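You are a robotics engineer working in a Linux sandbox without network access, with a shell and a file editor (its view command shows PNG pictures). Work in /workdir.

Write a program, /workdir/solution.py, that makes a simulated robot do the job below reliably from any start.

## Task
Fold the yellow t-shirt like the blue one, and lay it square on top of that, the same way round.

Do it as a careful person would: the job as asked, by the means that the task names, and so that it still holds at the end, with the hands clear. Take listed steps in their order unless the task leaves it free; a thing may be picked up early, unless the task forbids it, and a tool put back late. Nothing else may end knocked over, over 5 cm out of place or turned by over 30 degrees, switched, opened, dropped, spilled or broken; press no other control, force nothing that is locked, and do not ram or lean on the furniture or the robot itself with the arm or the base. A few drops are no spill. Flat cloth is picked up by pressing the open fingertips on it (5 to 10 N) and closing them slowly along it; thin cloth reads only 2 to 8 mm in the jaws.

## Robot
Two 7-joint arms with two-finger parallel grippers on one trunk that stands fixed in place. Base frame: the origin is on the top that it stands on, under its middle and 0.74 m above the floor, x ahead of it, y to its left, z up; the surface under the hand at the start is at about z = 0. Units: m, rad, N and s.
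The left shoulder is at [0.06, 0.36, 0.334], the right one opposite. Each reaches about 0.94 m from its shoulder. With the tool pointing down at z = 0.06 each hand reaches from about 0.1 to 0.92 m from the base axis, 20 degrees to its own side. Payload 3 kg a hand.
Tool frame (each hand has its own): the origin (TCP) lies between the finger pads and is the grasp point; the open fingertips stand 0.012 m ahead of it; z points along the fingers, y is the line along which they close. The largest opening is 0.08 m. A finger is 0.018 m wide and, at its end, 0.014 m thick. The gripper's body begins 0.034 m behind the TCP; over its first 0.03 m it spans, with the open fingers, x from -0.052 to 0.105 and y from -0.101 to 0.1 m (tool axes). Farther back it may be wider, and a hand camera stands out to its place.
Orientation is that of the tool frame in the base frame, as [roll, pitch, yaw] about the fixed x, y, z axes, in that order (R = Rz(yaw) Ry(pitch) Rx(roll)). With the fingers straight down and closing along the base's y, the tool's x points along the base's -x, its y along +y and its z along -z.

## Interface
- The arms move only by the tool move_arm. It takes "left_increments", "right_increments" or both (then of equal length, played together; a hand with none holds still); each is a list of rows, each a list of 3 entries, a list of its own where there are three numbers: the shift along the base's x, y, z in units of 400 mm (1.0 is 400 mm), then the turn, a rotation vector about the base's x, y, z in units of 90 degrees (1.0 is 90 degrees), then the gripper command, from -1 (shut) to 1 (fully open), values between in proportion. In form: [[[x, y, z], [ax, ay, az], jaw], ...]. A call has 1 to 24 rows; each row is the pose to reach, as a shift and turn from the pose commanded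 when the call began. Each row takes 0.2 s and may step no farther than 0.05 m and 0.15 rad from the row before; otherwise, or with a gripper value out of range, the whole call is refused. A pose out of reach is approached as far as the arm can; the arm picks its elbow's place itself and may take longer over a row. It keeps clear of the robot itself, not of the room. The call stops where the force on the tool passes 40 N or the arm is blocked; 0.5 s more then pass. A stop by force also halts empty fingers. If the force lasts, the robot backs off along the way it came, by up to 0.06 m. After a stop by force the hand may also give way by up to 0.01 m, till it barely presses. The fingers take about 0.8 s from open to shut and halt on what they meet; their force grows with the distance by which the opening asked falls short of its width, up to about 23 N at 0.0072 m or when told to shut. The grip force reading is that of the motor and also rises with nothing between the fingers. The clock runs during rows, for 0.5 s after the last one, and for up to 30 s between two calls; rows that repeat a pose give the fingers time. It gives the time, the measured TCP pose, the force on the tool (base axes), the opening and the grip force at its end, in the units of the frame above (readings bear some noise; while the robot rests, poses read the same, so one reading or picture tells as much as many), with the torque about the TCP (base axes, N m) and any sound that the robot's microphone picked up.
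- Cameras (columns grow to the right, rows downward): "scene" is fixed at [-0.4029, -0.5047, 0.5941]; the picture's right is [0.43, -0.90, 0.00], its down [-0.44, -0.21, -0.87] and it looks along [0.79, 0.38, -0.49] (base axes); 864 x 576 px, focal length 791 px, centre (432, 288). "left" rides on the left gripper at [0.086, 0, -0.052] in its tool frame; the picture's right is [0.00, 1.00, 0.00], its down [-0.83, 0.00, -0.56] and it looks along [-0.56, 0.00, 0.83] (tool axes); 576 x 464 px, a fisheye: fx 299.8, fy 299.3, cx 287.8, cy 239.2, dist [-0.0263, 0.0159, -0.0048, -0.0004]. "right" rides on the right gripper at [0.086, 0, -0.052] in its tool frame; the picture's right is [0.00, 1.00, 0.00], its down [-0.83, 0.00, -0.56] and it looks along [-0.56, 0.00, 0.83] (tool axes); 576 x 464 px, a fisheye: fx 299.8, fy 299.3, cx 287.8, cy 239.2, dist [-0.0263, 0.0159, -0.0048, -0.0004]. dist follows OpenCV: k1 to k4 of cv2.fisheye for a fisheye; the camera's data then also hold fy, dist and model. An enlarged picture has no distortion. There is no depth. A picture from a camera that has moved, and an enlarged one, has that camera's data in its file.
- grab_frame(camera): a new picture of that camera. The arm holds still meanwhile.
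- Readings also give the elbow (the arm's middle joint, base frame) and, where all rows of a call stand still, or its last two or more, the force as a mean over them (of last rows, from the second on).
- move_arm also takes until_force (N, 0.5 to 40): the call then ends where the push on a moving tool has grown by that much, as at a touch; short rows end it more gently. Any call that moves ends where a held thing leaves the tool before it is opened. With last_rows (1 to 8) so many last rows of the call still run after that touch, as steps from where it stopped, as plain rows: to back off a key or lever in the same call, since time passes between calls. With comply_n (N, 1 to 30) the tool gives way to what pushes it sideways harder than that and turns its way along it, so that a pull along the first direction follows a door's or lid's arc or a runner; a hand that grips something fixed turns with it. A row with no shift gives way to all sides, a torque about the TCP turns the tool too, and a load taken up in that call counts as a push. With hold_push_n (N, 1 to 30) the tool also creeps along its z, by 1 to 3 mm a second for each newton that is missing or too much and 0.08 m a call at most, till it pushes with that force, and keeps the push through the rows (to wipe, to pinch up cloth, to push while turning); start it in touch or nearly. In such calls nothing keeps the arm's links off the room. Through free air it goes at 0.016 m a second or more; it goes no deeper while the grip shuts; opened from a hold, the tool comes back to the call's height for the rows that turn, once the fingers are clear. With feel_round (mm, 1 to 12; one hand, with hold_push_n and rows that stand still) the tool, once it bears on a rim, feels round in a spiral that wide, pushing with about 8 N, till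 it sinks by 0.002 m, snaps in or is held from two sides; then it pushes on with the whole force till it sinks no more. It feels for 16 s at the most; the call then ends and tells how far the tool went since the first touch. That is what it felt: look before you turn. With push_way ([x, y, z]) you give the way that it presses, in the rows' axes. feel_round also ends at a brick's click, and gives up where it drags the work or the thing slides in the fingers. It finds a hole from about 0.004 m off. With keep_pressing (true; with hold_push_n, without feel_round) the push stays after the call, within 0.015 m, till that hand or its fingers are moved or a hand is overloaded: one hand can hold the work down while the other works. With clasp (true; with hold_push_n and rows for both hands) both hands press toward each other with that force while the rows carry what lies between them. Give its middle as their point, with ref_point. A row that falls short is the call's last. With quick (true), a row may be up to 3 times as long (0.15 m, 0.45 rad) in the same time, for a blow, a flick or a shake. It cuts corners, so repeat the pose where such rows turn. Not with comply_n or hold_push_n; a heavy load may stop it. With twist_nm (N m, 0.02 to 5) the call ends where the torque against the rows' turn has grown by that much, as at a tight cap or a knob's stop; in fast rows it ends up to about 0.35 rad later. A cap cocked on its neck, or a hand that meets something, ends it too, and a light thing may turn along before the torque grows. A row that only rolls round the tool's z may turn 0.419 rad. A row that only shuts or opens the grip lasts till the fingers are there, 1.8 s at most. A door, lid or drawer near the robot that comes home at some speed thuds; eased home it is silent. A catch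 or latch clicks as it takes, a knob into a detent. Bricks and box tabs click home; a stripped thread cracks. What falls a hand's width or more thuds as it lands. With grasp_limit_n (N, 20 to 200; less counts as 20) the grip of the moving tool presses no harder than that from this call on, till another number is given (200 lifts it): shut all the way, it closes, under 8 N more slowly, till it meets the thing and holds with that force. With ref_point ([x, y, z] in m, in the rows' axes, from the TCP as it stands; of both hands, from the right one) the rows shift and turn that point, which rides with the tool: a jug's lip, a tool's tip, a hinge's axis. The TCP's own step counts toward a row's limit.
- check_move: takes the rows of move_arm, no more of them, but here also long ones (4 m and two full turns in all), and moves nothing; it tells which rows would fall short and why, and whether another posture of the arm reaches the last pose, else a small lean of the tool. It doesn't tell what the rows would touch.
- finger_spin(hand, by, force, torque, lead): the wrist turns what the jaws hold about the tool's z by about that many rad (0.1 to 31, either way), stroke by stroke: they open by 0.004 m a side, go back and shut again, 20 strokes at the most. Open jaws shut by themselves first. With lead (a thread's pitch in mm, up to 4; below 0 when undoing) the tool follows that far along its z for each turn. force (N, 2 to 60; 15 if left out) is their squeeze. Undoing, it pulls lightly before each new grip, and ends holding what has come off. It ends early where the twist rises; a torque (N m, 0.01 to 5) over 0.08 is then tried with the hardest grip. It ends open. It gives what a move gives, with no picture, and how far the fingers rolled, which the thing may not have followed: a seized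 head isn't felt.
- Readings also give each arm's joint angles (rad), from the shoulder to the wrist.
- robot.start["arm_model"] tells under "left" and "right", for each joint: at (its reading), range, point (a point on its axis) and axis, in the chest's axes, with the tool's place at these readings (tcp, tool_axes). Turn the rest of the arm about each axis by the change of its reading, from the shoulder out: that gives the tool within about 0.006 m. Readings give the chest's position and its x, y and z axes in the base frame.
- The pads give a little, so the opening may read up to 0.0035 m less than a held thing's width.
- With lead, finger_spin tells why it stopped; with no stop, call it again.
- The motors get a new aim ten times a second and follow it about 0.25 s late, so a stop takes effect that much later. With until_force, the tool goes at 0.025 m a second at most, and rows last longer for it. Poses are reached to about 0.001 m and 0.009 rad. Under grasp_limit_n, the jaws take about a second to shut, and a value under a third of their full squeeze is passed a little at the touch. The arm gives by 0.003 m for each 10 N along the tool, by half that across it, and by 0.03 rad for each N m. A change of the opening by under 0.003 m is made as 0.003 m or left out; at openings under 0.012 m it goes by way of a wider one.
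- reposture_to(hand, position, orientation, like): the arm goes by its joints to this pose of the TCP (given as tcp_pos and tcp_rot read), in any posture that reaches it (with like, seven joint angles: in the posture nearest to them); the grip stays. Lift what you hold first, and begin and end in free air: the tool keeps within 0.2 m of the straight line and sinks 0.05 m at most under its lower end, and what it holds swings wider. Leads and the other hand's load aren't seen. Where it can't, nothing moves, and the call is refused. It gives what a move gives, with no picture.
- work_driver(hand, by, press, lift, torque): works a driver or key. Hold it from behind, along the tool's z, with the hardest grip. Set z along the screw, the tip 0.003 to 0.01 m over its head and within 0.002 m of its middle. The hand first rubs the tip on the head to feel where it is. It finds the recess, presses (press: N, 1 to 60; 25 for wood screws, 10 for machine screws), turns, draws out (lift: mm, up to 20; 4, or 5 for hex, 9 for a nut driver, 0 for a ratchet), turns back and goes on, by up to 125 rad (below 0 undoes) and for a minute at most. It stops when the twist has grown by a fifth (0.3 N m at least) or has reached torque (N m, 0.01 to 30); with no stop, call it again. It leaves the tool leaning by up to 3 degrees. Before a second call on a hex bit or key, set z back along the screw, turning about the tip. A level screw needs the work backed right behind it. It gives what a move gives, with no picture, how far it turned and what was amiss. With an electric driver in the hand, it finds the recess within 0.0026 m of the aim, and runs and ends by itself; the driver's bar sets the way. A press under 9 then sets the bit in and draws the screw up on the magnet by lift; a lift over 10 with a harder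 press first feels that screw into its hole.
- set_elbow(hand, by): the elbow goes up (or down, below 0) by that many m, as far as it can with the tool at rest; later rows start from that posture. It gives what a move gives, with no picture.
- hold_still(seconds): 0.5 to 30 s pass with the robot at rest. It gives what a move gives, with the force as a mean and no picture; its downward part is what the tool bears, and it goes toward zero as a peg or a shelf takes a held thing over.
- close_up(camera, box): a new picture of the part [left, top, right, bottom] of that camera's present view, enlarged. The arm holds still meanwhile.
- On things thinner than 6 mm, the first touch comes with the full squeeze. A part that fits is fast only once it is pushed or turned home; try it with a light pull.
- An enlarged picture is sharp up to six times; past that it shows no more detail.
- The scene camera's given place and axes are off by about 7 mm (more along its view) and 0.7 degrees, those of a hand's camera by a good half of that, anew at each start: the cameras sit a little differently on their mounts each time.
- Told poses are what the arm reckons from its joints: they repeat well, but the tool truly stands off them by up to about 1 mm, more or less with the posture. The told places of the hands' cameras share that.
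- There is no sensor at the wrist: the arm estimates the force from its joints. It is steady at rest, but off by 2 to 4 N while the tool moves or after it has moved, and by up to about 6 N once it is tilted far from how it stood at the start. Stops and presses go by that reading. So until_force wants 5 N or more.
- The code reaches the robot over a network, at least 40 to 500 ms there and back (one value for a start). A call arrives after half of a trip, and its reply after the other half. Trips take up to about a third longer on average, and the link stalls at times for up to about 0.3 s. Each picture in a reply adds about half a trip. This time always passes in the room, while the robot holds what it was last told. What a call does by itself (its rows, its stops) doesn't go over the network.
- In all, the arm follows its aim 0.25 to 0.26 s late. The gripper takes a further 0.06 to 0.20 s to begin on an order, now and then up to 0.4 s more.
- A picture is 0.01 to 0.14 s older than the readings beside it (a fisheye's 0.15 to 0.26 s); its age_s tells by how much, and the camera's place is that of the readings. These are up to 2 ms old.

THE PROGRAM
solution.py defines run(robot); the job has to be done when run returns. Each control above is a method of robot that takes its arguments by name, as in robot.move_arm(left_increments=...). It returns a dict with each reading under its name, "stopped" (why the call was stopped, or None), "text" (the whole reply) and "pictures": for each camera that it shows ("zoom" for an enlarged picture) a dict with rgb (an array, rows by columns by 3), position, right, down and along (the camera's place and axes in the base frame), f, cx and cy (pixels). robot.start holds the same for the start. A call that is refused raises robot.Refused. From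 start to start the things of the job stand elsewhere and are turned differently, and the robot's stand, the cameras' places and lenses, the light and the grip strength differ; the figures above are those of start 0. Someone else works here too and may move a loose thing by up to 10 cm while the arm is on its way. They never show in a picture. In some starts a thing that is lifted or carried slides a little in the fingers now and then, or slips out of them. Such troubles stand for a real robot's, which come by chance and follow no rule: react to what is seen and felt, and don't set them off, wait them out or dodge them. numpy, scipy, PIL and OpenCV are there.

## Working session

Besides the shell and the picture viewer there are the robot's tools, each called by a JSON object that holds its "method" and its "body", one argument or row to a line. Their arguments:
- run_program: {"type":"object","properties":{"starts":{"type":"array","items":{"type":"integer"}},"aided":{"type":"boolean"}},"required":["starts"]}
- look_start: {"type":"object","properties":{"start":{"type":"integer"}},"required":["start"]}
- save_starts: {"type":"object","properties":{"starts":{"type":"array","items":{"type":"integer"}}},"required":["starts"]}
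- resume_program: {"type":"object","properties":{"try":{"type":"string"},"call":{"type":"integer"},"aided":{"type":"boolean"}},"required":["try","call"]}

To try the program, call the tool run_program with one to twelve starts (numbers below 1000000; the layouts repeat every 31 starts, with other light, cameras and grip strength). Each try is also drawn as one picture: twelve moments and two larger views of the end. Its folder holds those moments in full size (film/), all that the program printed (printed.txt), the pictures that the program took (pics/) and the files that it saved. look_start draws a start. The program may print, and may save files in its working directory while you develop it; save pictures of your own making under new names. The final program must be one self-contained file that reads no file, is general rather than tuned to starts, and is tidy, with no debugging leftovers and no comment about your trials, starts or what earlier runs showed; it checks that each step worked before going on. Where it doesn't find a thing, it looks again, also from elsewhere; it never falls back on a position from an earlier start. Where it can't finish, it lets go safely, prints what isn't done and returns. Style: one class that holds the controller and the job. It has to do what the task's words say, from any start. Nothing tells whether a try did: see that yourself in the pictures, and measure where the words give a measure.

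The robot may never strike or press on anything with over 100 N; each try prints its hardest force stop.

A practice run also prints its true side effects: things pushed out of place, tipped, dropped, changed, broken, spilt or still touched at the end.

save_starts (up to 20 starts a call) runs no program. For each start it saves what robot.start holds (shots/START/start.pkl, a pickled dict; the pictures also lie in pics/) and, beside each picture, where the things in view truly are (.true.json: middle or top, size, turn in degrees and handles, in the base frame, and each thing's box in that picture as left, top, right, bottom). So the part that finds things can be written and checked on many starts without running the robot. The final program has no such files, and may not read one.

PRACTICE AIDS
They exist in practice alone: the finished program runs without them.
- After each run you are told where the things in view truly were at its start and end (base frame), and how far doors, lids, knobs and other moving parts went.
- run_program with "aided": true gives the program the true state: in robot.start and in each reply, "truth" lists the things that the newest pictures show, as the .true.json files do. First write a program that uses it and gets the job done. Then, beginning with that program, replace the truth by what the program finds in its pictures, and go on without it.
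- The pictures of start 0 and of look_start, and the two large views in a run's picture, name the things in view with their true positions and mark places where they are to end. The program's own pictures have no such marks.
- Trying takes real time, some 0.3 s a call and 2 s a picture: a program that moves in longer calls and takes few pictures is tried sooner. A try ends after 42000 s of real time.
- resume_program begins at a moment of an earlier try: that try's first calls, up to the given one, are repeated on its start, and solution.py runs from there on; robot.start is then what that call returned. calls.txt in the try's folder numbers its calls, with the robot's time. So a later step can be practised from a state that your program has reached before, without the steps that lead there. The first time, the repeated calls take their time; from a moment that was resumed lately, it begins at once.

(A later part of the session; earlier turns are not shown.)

```bash
cd /workdir && cat src/20_sight.py src/25_shirt.py
```

```text
    # ------------------------------------------------------------------ seeing

    def photo(self, hand):
        return self.robot.grab_frame(camera=hand)["pictures"][hand]

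    @staticmethod
    def sample(picture, points):
        """The picture's colours at a sheet of points in the base frame; black where it does not show them."""
        x, y, z = ((points - picture["position"]) @ np.array(picture[axis]) for axis in ("right", "down", "along"))
        radius = np.hypot(x, y) + 1e-9
        angle = np.minimum(np.arctan2(radius, z), 1.5)
        if picture.get("model") == "fisheye":
            bent = angle * np.polyval(np.r_[picture["dist"][::-1], 1], angle ** 2) + 9 * (angle > 1.0)
        else:
            bent = np.tan(angle)
        u = picture["cx"] - 0.5 + picture["f"] * bent * x / radius
        v = picture["cy"] - 0.5 + picture.get("fy", picture["f"]) * bent * y / radius
        return cv2.remap(picture["rgb"], u.astype(np.float32), v.astype(np.float32), cv2.INTER_LINEAR)

    def top_view(self, picture, height):
        """The picture as a map of the level plane at that height."""
        return self.sample(picture, np.dstack([MAP, np.full(MAP.shape[:2], height)]))

    @staticmethod
    def tints(image):
        """Redness, yellowness and brightness, as logarithms so that shade does not change the first two."""
        red, green, blue = np.moveaxis(np.log(cv2.GaussianBlur(image.astype(np.float32), (0, 0), 0.7) + 4), 2, 0)
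        return red - green, green - blue, green

    @staticmethod
    def largest(mask):
        """The largest patch of a mask, without its holes."""
        labels, count = ndimage.label(ndimage.binary_opening(mask, iterations=1))
        if not count:
            return labels > 0
        return ndimage.binary_fill_holes(labels == 1 + np.argmax(np.bincount(labels.ravel())[1:]))

    def yellow(self, image):
        redness, yellowness, _ = self.tints(image)
        core = self.largest((yellowness > 0.72) & (redness < 0.5))
        if core.sum() < 100:
            return core & False
        return self.largest((yellowness > np.median(yellowness[core]) - 0.33) & (redness < 0.55)
                            & ndimage.binary_dilation(core, iterations=10))

    def blue(self, image):
        redness, yellowness, _ = self.tints(image)
        return (redness < -0.15) & (yellowness < -0.02) & (redness + yellowness < -0.35)

    def map_table(self, pictures):
        """Find the table's edges, the walls beyond them and the room left between the things on it."""
        view = np.where(MAP[..., 1:] > 0, *(self.top_view(pictures[h], 0.0) for h in HANDS))
        redness, _, brightness = self.tints(view)
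        x, y = MAP[:, 0, 0], MAP[0, :, 1]
        shirt = ndimage.binary_dilation(self.yellow(view), iterations=5)
        for h in HANDS:
            half = SIDE[h] * y > 0
            redness[:, half] -= np.median(redness[np.ix_((x > 0.15) & (x < 0.45), half & (np.abs(y) < 0.45))])
        wood = (np.abs(ndimage.uniform_filter(redness, 5)) < 0.085) & (brightness > 2.5)
        top = wood | shirt | ndimage.binary_dilation(self.largest(self.blue(view)), iterations=12)

        def edge(places, share, start):
            beyond = places[(places > start) & (share < 0.4)]
            return beyond.min() if beyond.size else places.max()

        far = edge(x, top[:, np.abs(y) < 0.45].mean(1), 0.3)
        across = top[(x > 0.15) & (x < far - 0.02)].mean(0)
        left, right = edge(y, across, 0.4), -edge(-y, across, 0.4)
        self.table = np.array([far, right, left])
        front = 1.0 if far < 0.56 and self.floor_shows(pictures, far) else far
        self.walls = np.array([min(far - 0.725, -0.2), front, right - 0.02, left + 0.02])
        inside = (x < far - 0.01)[:, None] & (y > right + 0.01) & (y < left - 0.01)
        things = ndimage.binary_opening(inside & ~wood & ~shirt, iterations=4)
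        self.room = ndimage.distance_transform_edt(~things & (self.beyond(self.pile, MAP) > 0)) * CELL

    def room_at(self, points):
        """How far points on the table are from the nearest thing."""
        cells = np.moveaxis((np.atleast_2d(points) - MAP[0, 0]) / CELL, -1, 0)
        return ndimage.map_coordinates(self.room, cells, order=0, mode="nearest")

    def floor_shows(self, pictures, far):
        """Whether both cameras see the same floor beyond the table's far edge, so that no wall stands there."""
        eye = np.mean([pictures[h]["position"] for h in HANDS], 0)
        start = eye[0] + (far + 0.015 - eye[0]) * (eye[2] - FLOOR) / eye[2]
        floor = np.stack(np.meshgrid(start + np.arange(0, 0.26, 0.004), np.arange(-0.6, 0.6, 0.004), FLOOR,
                                     indexing="ij"), 3)[:, :, 0]
        grains = []
        for h in HANDS:
            brightness = self.tints(self.sample(pictures[h], floor))[2]
            grains.append(np.clip(brightness - cv2.GaussianBlur(brightness, (0, 0), 4), -0.05, 0.05))
        match = cv2.matchTemplate(grains[0], grains[1][8:-8, 8:-8], cv2.TM_CCOEFF_NORMED).max()
        self.trace("floor", match=match)
        return match > 0.22

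    def find_pile(self, picture):
        """The rectangle round the blue shirt, whose collar end is the one with seams; None unless all of it shows."""
        view = self.top_view(picture, PILE_TOP - 0.004)
        whole = self.largest(self.blue(view))
        mask = ndimage.binary_opening(whole, iterations=5)
        if mask.sum() * CELL ** 2 < 0.03:
            return None
        _, sides, angle = cv2.minAreaRect(MAP[mask].astype(np.float32))
        box = self.fit_box(mask, np.radians(angle + 90 * (sides[1] > sides[0])))
        brightness = self.tints(view)[2]
        lines = np.maximum(cv2.GaussianBlur(brightness, (0, 0), 3) - cv2.GaussianBlur(brightness, (0, 0), 1), 0)
        ahead, aside = np.moveaxis((MAP - box.middle) @ axes_of(box.heading), 2, 0)
        ends = [np.mean(lines[(np.abs(way * ahead - box.length / 2 + 0.05) < 0.025) & (np.abs(aside) < 0.045)] ** 2)
                for way in (1, -1)]
        self.trace("pile", ends=np.sqrt(ends))
        return self.bounds(whole & (self.beyond(box, MAP) < 0.014), wrap(box.heading + np.pi * (ends[1] > ends[0])))

    # ----------------------------------------------------------- reading shapes

    @staticmethod
    def outline(mask):
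        """The points round a patch, in order and about 4 mm apart."""
        contour = max(cv2.findContours(mask.astype(np.uint8), cv2.RETR_EXTERNAL, cv2.CHAIN_APPROX_NONE)[0], key=len)
        return MAP[contour[::2, 0, 1], contour[::2, 0, 0]]

    @staticmethod
    def tip_of(mask, way):
        """The point of a patch that lies farthest along a way, and the way in which the patch points there."""
        points = MAP[mask]
        tip = points[np.argmax(points @ way)]
        return tip, unit(tip - points[np.linalg.norm(points - tip, axis=1) < 0.05].mean(0))

    @staticmethod
    def end_of(points, way):
        """Where two lines just inside a patch's sides, the left one first, leave its end that lies along a way."""
        axes = axes_of(heading(way))
        depth, side = (points @ axes).T
        lines = np.percentile(side[np.abs(depth - np.percentile(depth, 99.5) + 0.055) < 0.015], [99, 1]) + [-0.015, 0.015]
        return np.array([axes @ [depth[np.abs(side - line) < 0.006].max(), line] for line in lines])

    @staticmethod
    def distances(points, corners):
        """From each point to the nearest side of a polygon."""
        sides = np.roll(corners, -1, 0) - corners
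        offsets = points[:, None] - corners
        share = np.clip((offsets * sides).sum(2) / ((sides * sides).sum(1) + 1e-12), 0, 1)
        return np.linalg.norm(offsets - share[..., None] * sides, axis=2).min(1)

    @staticmethod
    def far_sleeve(far_pit, swing, sleeve):
        """The outline, as depth and side, from the far armpit round the sleeve and along the collar."""
        shoulder, armpit = SHOULDER_SEAM + [0, far_pit - ARMPIT[1]], np.array([ARMPIT[0], far_pit])
        cuff = [root + sleeve * axes_of(swing) @ edge for root, edge in zip((armpit, shoulder), SLEEVE_EDGES)]
        return [armpit, *cuff, shoulder, *COLLAR]

    def fit_outline(self, mask, outline, guesses, leeway):
        """The outline(*shape), lying across in front of the robot with its neck either way, that best matches a patch.

        Each guess is a usual shape and how far it lies turned."""
        rim, leeway = self.outline(mask)[::2], np.array(leeway)
        outside = ndimage.distance_transform_edt(~mask) * CELL
        model = outline(*guesses[0][0])
        counts = np.ceil(np.linalg.norm(np.roll(model, -1, 0) - model, axis=1) / 0.03).astype(int)

        def frame(angle, side):
            return axes_of(angle).T * [[1], [side]]

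        def placed(values, side):
            corners = values[:2] + outline(*values[3:]) @ frame(values[2], side)
            return corners, self.spread(np.vstack([corners, corners[:1]]), counts)

        def misses(values, side, usual):
            corners, marks = placed(values, side)
            back = ndimage.map_coordinates(outside, ((marks - MAP[0, 0]) / CELL).T, order=1, mode="nearest")
            strain = (values[3:] - usual) / leeway
            return np.r_[self.distances(rim, corners), back, 0.005 * strain * (1 + strain ** 2)]

        fits = []
        for (usual, slant), side, turn, shift in product(guesses, (1, -1), (-0.25, 0.0, 0.25), (0.0, 0.02)):
            start = np.r_[0, 0, turn - side * (np.pi / 2 + slant), usual]
            start[:2] = rim.mean(0) - placed(start, side)[1].mean(0) + [shift, 0]
            fits.append((least_squares(misses, start, args=(side, usual), loss="soft_l1", f_scale=0.003, max_nfev=15,
                                       x_scale=np.r_[0.02, 0.02, 0.1, leeway]), side))
        fit, side = min(fits, key=lambda f: f[0].cost)
        self.trace("fits", costs=np.array([1e3 * min(f.cost for f, s in fits if s == k) for k in (1, -1)]))
        return Lie(fit.x[:2], frame(fit.x[2], side), fit.x[3:], placed(fit.x, side)[0],
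                   np.sqrt(np.sum(fit.fun ** 2) / len(rim)))

    def fit_slanting(self, mask):
        """The shirt lying doubled along the line from its far hem corner to its near cuff or shoulder."""
        def outline(hem_depth, hem_side, end_depth, end_side, swing, sleeve, flap_turn, flap):
            hem, end = np.array([hem_depth, hem_side]), np.array([end_depth, end_side])
            other_hem = hem + flap * along(2 * heading(end - hem) + np.pi / 2 + flap_turn)
            return np.array([hem, *self.far_sleeve(ARMPIT[1], swing, sleeve),
                             (0.036, max(0.75 * end_side, -SHOULDER_SEAM[1])), end, hem, other_hem, end])

        guesses = [((LENGTH - 0.02, ARMPIT[1] + 0.01, *end, 0.0, 1.06, 0.0, 0.28), slant)
                   for end, slant in (((0.1, -0.23), 0.87), ((0.03, -0.14), 0.65))]
        return self.fit_outline(mask, outline, guesses, (0.035, 0.03, 0.03, 0.035, 0.2, 0.12, 0.15, 0.02))

    def fit_flat(self, mask):
        """The shirt lying flat with its near side folded in."""
        def outline(near_top, near_hem, far_pit, far_hem, near_length, far_length, swing, sleeve):
            shoulder = np.interp(near_top, (COLLAR[0, 1], SHOULDER_SEAM[1]), (COLLAR[0, 0], SHOULDER_SEAM[0]))
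            return np.array([(near_length, -near_hem), (far_length, far_hem), *self.far_sleeve(far_pit, swing, sleeve),
                             (shoulder, -near_top)])

        return self.fit_outline(mask, outline, [((0.095, 0.095, ARMPIT[1], ARMPIT[1], LENGTH, LENGTH, 0.0, 0.9), 0.0)],
                                (0.03, 0.05, 0.015, 0.045, 0.03, 0.03, 0.25, 0.5))

    def neckline(self, picture, collar, frame, height, arc=(-1.25, 1.25)):
        """How clearly the deep front neckline shows at a collar whose depth and side run along frame's rows."""
        grid = np.stack(np.meshgrid(np.arange(-0.03, 0.13, 0.001), np.arange(-0.1, 0.1, 0.001), indexing="ij"), 2)
        image = self.sample(picture, np.dstack([collar + grid @ frame, np.full(grid.shape[:2], height)]))
        brightness = np.log(image.astype(np.float32).mean(2) + 4)
        dd, dn, nn = (ndimage.gaussian_filter(brightness, 2.0, order) for order in ((2, 0), (1, 1), (0, 2)))
        shifts = np.stack(np.meshgrid(np.arange(-20, 21), np.arange(-20, 21)), 2).reshape(-1, 1, 2)
        angles = np.linspace(*arc, 40)
        scores = []
        for deep, wide in NECKLINE:
            line = np.column_stack([0.012 + (deep - 0.012) * np.cos(angles), wide * np.sin(angles)])
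            d, n = (normal := np.array([wide * np.cos(angles), (deep - 0.012) * np.sin(angles)])) / np.hypot(*normal)
            cells = tuple(np.moveaxis(np.round((line - grid[0, 0]) / 0.001).astype(int) + shifts, 2, 0))
            scores.append(np.clip(d * d * dd[cells] + 2 * d * n * dn[cells] + n * n * nn[cells], -0.004, 0.004).mean(1))
        score = np.mean(scores, 0) / 0.004
        return score.max(), shifts[np.argmax(score), 0] * 0.001

    def fit_box(self, mask, collar):
        """The rectangle that best matches a folded shirt whose collar end has about that heading."""
        rim = self.outline(mask)
        angle = np.radians(cv2.minAreaRect(rim.astype(np.float32))[2])
        angle = collar + (angle - collar + np.pi / 4) % (np.pi / 2) - np.pi / 4
        spans = np.ptp(np.percentile(MAP[mask] @ axes_of(angle), [2, 98], axis=0), axis=0)
        fit = least_squares(lambda v: self.beyond(Box(v[:2], *v[2:]), rim), np.r_[MAP[mask].mean(0), angle, spans],
                            loss="soft_l1", f_scale=0.003, x_scale=[1, 1, 10, 1, 1])
        return Box(fit.x[:2], *fit.x[2:])

    @staticmethod
    def bounds(mask, angle):
        """The least rectangle with that heading that holds a patch."""
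        low, high = np.percentile(MAP[mask] @ axes_of(angle), [0.03, 99.97], axis=0)
        return Box(axes_of(angle) @ (low + high) / 2, angle, *(high - low))

    @staticmethod
    def beyond(box, points):
        """How far points lie outside a rectangle; below zero inside."""
        return (np.abs((points - box.middle) @ axes_of(box.heading)) - [box.length / 2, box.width / 2]).max(-1)

    @staticmethod
    def rim_of(box):
        """The corners and the sides' middles of a rectangle, in order."""
        shares = np.array([[1, 1], [0, 1], [-1, 1], [-1, 0], [-1, -1], [0, -1], [1, -1], [1, 0]]) / 2
        return box.middle + shares * [box.length, box.width] @ axes_of(box.heading).T
```

```bash
cd /workdir && cat src/30_cloth.py
```

```text
    # ------------------------------------------------------------ hands at work

    def at(self, hand, place, height, yaw=None, tilt=0.0, opening=None):
        """A pose for a hand; yaw and opening stay as they are unless given."""
        now = self.pose[hand]
        return np.array([*place[:2], height, now[3] if yaw is None else yaw, tilt, 0.0,
                         now[6] if opening is None else opening])

    def go(self, route, stiffness, step=0.045):
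        """Plan and follow a route whose poses have the same stiffness for both hands."""
        self.follow(self.clear([(route, stiffness)]), step)

    def clear(self, options, detour=False, easy=1.2, patience=1):
        """The planned form of the first easy one of some routes, or else of the easiest."""
        least, best = np.inf, None
        for route, stiffness in options:
            cost, eased = self.plan(route, {h: stiffness for h in route}, detour, patience)
            if cost < least:
                least, best = cost, eased
            if least < easy * len(route) ** 2:
                break
        if best is None:
            raise NoWay("no clear way for the arms")
        return best

    def reach(self, hand, place, least=0.33):
        """How awkward a place on the table is for a hand: 0 where it is neither too near nor too far."""
        radius = np.linalg.norm(np.asarray(place) - self.shoulder(hand), axis=-1)
        crowding = 0.24 - np.linalg.norm(np.asarray(place) - self.shoulder(OTHER[hand]), axis=-1)
        return np.maximum(0, np.maximum.reduce([least - radius, radius - 0.77, crowding]))

    def between(self, hand, first, last):
        """A pose halfway between two, turned much like the lower one, that keeps away from the hand's shoulder."""
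        pose = (first + last) / 2
        pose[3] += 0.35 * (last[3] - first[3]) * np.sign(first[2] - last[2])
        arm = pose[:2] - self.shoulder(hand)
        pose[:2] += unit(arm) * max(0, 0.4 - np.linalg.norm(arm))
        return pose

    def parking(self, places, levels):
        """Routes that raise the hands to look down at places: both at once, or either of them first."""
        route = {}
        for h, pose in self.pose.items():
            risen = np.r_[pose[:2], max(pose[2], min(pose[2] + 0.05, 0.14)), pose[3:]]
            end = self.at(h, places[h], levels[h], yaw=0.0, tilt=0.87 - levels[h], opening=0.08)
            if np.abs(end - pose).max() > 0.025:
                route[h] = [risen, self.between(h, risen, end), end]
        options = [(route, [HOLDING, LOOSE, AIMING])]
        if len(route) == 2:
            options += [({h: poses[:1] * 2 + poses[1:] if h == late else poses + poses[-1:] for h, poses in route.items()},
                         [HOLDING, LOOSE, LOOSE, AIMING]) for late in HANDS]
        return options

    def park(self, over=None, height=0.52):
        """Raise both hands to look down, each at its half of the table or one of them at a place; gives that hand."""
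        low, high = self.walls[2:] + [0.19, -0.19]
        places, near = {h: (0.38, np.clip(0.34 * SIDE[h], low, high)) for h in HANDS}, None
        if over is not None:
            near = HANDS[int(over[1] < np.clip(0, low + 0.42, high - 0.42))]
            places[near] = (np.clip(over[0] + 0.03, 0.36, 0.42), np.clip(over[1], low, high))
            places[OTHER[near]] = (0.38, np.clip(-SIDE[near] * max(0.34, 0.42 - SIDE[near] * over[1]), low, high))
        for attempt in range(3):
            options = self.parking(places, {h: height if h == near else 0.52 for h in HANDS})
            try:
                if options[0][0]:
                    self.follow(self.clear(options, patience=1 + 2 * attempt))
                break
            except NoWay:
                if attempt == 2:
                    raise
                self.free_arms()
        for h in HANDS:
            if abs(self.state[h + "_joint angles"][2]) > 0.5:
                self.straighten(h, self.pose[h])
        return near

    def free_arms(self):
        """Bring each hand by itself, turned as it may, to open air in front of its shoulder."""
        for h in sorted(HANDS, key=lambda h: -self.pose[h][2]):
            ends = [self.at(h, (x, y * SIDE[h]), z) for x, y, z in product((0.38, 0.3), (0.22, 0.32), (0.4, 0.25))]
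            try:
                self.follow(self.clear([({h: [self.at(h, self.pose[h], max(self.pose[h][2], 0.12)), end]}, [LOOSE] * 2)
                                        for end in ends]))
                self.straighten(h, self.pose[h])
            except NoWay:
                pass

    def straighten(self, hand, pose):
        """Go to a pose by the joints, with the elbow upright."""
        turn = heading(pose[:2] - self.shoulder(hand)) * -SIDE[hand]
        orientation = Rotation.from_matrix(tool_axes(pose[3:6])).as_euler("xyz")
        try:
            self.read(self.robot.reposture_to(hand=hand, position=pose[:3].tolist(), orientation=orientation.tolist(),
                                              like=[turn, -0.4, 0, 2.0, 0, 2.0, turn]))
        except self.robot.Refused:
            pass

    def approach(self, options, **effort):
        """The route for the best of some options, each the hands' grips and ways onward (x, y, z, turn, roll)."""
        routes = []
        for grips, ways in options:
            route = {}
            for h, grip in grips.items():
                yaw = heading(grip.out) + np.pi / 2
                route[h] = [np.array([*grip.place, height, yaw, 0.0, grip.roll, grip.gap])
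                            for height in (max(grip.level, PILE_TOP) + 0.05, grip.level + TIP + 0.004)]
                route[h] += [np.array([*row[:3], yaw + row[3], 0.0, sum(row[4:]), 0.0]) for row in ways.get(h, ())]
            routes.append((route, [LOOSE, HOLDING, PINCHING] + [HOLDING] * (len(route[h]) - 2)))
        try:
            return self.clear(routes, True, **effort)
        except NoWay:
            if any(self.holds(h) for h in HANDS):
                raise
            self.park()
            return self.clear(routes, True, **effort)

    def press(self, route, push=6.0):
        """Go down an approach, and lower the open fingertips till they bear on the cloth or skim the bare table.

        The force reading wavers on a hard top, so a push is also judged by how far the arm gives under it."""
        self.follow({h: poses[:2] for h, poses in route.items()})
        idle = {h: self.state[h + "_ft_force"][2] for h in route}
        shares = np.linspace(0, 1, 7)[1:, None]
        goals = {h: poses[2] + [0, 0, 0.002, 0, 0, 0, 0] for h, poses in route.items()}
        lowest = {h: 0.0015 + np.abs(tool_axes(goal[3:6])[2]) @ [0.009, goal[6] / 2 + 0.01, TIP] for h, goal in goals.items()}
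        gives = {h: 0.0008 * np.linalg.norm(goal[:2] - self.shoulder(h)) for h, goal in goals.items()}
        touched = self.send({h: self.pose[h] + shares * (goals[h] - self.pose[h]) for h in route}, until_force=8)["stopped"]
        if max(self.pose[h][2] - goals[h][2] for h in route) > 0.016:
            raise Trouble("something stands under a hand")
        aims = {h: (self.pose if touched else goals)[h][2] for h in route}
        drops = {h: 0.001 if touched else 0.0042 for h in route}
        for _ in range(8):
            drops = {h: min(drop, self.pose[h][2] - lowest[h]) for h, drop in drops.items()}
            aims = {h: aim - drops.get(h, 0) for h, aim in aims.items()}
            if self.send({h: self.pose[h] - np.outer([0.6, 1.0], drop * np.eye(7)[2]) for h, drop in drops.items()})["stopped"]:
                raise Trouble("a hand met the table too hard")
            pushes = {h: max(self.state[h + "_ft_force"][2] - idle[h], (self.pose[h][2] - aims[h]) / gives[h]) for h in route}
            self.trace("press", z=np.array([self.pose[h][2] for h in route]) * 1000, push=np.array([self.state[h + "_ft_force"][2] - idle[h] for h in route]), gave=np.array([self.pose[h][2] - aims[h] for h in route]) * 1000)
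            drops = {h: np.clip((push - now) * gives[h], -0.0015, 0.003) for h, now in pushes.items()
                     if now > 1.7 * push or now < 0.7 * push and self.pose[h][2] > lowest[h] + 0.0002}
            if not drops:
                return

    def either_hand(self, grip, way):
        """The options for one hand's work, the hand that reaches better first."""
        places = np.vstack([grip.place, way[:, :2]])
        hands = sorted(HANDS, key=lambda h: self.reach(h, places).max() + self.reach(h, grip.place, 0.42) - 0.02 * SIDE[h] * places[:, 1].mean())
        return [({h: grip}, {h: way}) for h in hands]

    def take(self, *options, **effort):
        """Pinch the cloth as in the best of the options; gives the poses of the ways onward."""
        route = self.approach(options, **effort)
        grips = next(grips for grips, _ in options if grips.keys() == route.keys()
                     and all(np.allclose(grips[h].place, route[h][1, :2]) for h in grips))
        self.press(route)
        rows, steps = {}, int(max(grip.gap for grip in grips.values()) / 0.009)
        for h, grip in grips.items():
            rows[h] = np.tile(self.pose[h], (steps + 2, 1))
            rows[h][:, 6] = np.r_[np.linspace(grip.gap, 0.0125, steps + 1)[1:], 0, 0]
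            shares = np.minimum(1 - rows[h][:, 6] / grip.gap, 0.85)
            rows[h][:, :2] -= np.outer(shares * (grip.gap / 2 if grip.anchored else 0.003), grip.out)
        if self.send(rows)["stopped"]:
            raise Trouble("a hand met the table too hard")
        self.trace("pinched")
        if not all(self.holds(h, grip.least) for h, grip in grips.items()):
            self.put({h: self.pose[h] + np.outer([0, 1], [*(0.03 * grip.out), 0.03, 0, 0, 0, 0]) for h, grip in grips.items()})
            raise Trouble("a pinch caught too little")
        return {h: poses[3:] for h, poses in route.items()}

    def holds(self, hand, least=0.0008):
        return self.opening[hand] == 0 and least < self.state[hand + "_width"] < 0.025

    def release(self, hands, opening=0.04):
        self.send({h: np.r_[self.pose[h][:6], opening][None] for h in hands})

    @staticmethod
    def and_off(way, sweep=0.04):
        """A way with one more row, that far on and 3 cm up, for the hand to leave by."""
        way = np.vstack([way, way[-1]])
        way[-1, :3] += [*(sweep * unit(way[-2, :2] - way[-4, :2])), 0.03]
        return way

    def put(self, route, step=0.025):
        """Follow a route, and open the jaws on its last leg, so that the pinched edge falls forward."""
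        self.follow({h: poses[:-1] for h, poses in route.items()}, step)
        shares = np.tile([0, 0, 0.1, 0.45, 0.8, 1.0], (7, 1)).T
        shares[:, 2] **= 3
        rows = {h: self.pose[h] + shares * np.clip(poses[-1] - poses[-2], -0.15, 0.15) for h, poses in route.items()}
        self.send({h: np.column_stack([poses[:, :6], np.full(len(poses), 0.025)]) for h, poses in rows.items()})

    def let_go(self):
        """Bring whatever hangs from the hands down to the table, and open them."""
        high = sorted((h for h in HANDS if self.holds(h) and self.pose[h][2] > 0.1), key=lambda h: abs(self.pose[h][1]))
        for h in HANDS:
            if self.opening[h] < 0.02 and h not in high[:1]:
                self.release([h])
        for h in high[:1]:
            spot = self.free_spot()
            try:
                self.go({h: [self.at(h, spot, max(self.pose[h][2], 0.3)), self.at(h, spot - [0.04, 0], 0.08)]}, [LOOSE] * 2)
            except Trouble:
                pass
            self.shirt_at = self.pose[h][:2]
            self.release([h])

    def free_spot(self):
        """A free place on the table that both hands reach well."""
        spots = np.column_stack([np.full(41, 0.38), np.linspace(-0.2, 0.2, 41)])
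        middle = np.clip(0, *(self.walls[2:] + [0.55, -0.55]))
        return spots[np.argmax(np.minimum(self.room_at(spots), 0.15) - 0.2 * np.abs(spots[:, 1] - middle))]

    def stretch(self, limit):
        """Draw the hands apart, to a limit or till the cloth is taut; gives their distance without the stretch."""
        hand = min(HANDS, key=lambda h: abs(self.pose[h][1]))
        apart = self.pose[hand][:3] - self.pose[OTHER[hand]][:3]
        way = np.r_[limit * unit(apart) - apart, 0, 0, 0, 0]
        self.send({hand: self.pose[hand] + np.outer(np.linspace(0, 1, 7)[1:], way)}, until_force=5)
        self.trace("state", span=np.linalg.norm(self.pose["left"][:3] - self.pose["right"][:3]))
        if not all(self.holds(h) for h in HANDS):
            raise Mess("the shirt slipped from the fingers")
        return 0.93 * np.linalg.norm(self.pose["left"][:3] - self.pose["right"][:3])

    @staticmethod
    def placed(middles, angles, point):
        """A point, given as ahead and to the left, of each of many things that lie at those places and headings."""
        ahead = along(angles).T
        return middles + point[0] * ahead + point[1] * left_of(ahead)

    def find_spot(self, span, trail, cloth, wanted):
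        """Where to lay cloth held by two hands: their middle and the heading in which it trails away from them.

        cloth lists its points as distance outward and to the left, and how far each may lie past the table's edge;
        both hands should reach the point wanted."""
        x, y, angle = (g.ravel() for g in np.meshgrid(np.arange(0.15, 0.4, 0.01), np.arange(-0.6, 0.6, 0.01),
                                                      np.arange(-0.3, 0.31, 0.05)))
        middles = np.column_stack([x, y])
        cost = 0.04 * angle ** 2 + 0.01 * np.abs(y) - 0.1 * np.minimum(x, 0.3)
        cost += 0.4 * sum(self.reach(h, self.placed(middles, angle, wanted)) for h in HANDS)
        far, right, left = self.table
        for *point, overhang in cloth:
            points = self.placed(middles, angle, point)
            cost += np.maximum(0, 0.035 - self.room_at(points))
            cost += np.maximum(0, points[:, 0] - min(far + overhang, self.walls[1] - 0.05))
        for h in HANDS:
            end, start = (self.placed(middles, angle, (outward, SIDE[h] * span / 2)) for outward in (0.02, trail))
            near, wide = (np.linalg.norm(points - self.shoulder(h), axis=1) for points in (end, start))
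            cost += 0.3 * self.reach(h, end) + np.maximum(0, 0.25 - near) + 0.5 * np.maximum(0, wide - 0.74)
            cost += np.maximum(0, start[:, 0] - self.walls[1] + 0.06)
            cost += 2 * np.maximum(0, np.maximum(end[:, 1] - left, right - end[:, 1]) + 0.09)
        best = np.argmin(cost)
        self.trace("spot", x=x[best], y=y[best], angle=angle[best], cost=cost[best])
        return Spot(middles[best], angle[best], cost[best])

    def laying(self, spot, span, depth, turn):
        """The hands' way, as rows of x, y, z, turn, that hangs cloth free and trails it onto the table at a spot."""
        way = {}
        for h in HANDS:
            end = spot.middle + axes_of(spot.heading) @ [0, SIDE[h] * span / 2]
            first = min(depth + 0.04, (self.walls[1] - 0.06 - end[0]) / np.cos(spot.heading))
            stations = [(first - 0.02, depth + 0.07), (first, depth + 0.015), (0.85 * first, 0.8 * depth), (0.05, 0.04),
                        (0.02, 0.022)]
            way[h] = [(*(end + outward * along(spot.heading)), height, turn) for outward, height in stations]
        return way

    def lay(self, spot, span, depth):
        """Lay down what the two hands hold, and let go."""
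        turn = wrap(spot.heading + np.pi / 2 - heading(self.pose["left"][:2] - self.pose["right"][:2]))
        way = self.laying(spot, span, depth, turn)
        route = {h: [self.at(h, row, row[2], self.pose[h][3] + row[3]) for row in way[h]] for h in HANDS}
        route = self.clear([(route, [stiffness] * 5) for stiffness in (HOLDING, LOOSE)])
        self.follow({h: poses[:1] for h, poses in route.items()}, 0.04)
        self.trace("hanging")
        self.follow({h: poses[1:] for h, poses in route.items()}, 0.03)
        self.release(route)
```

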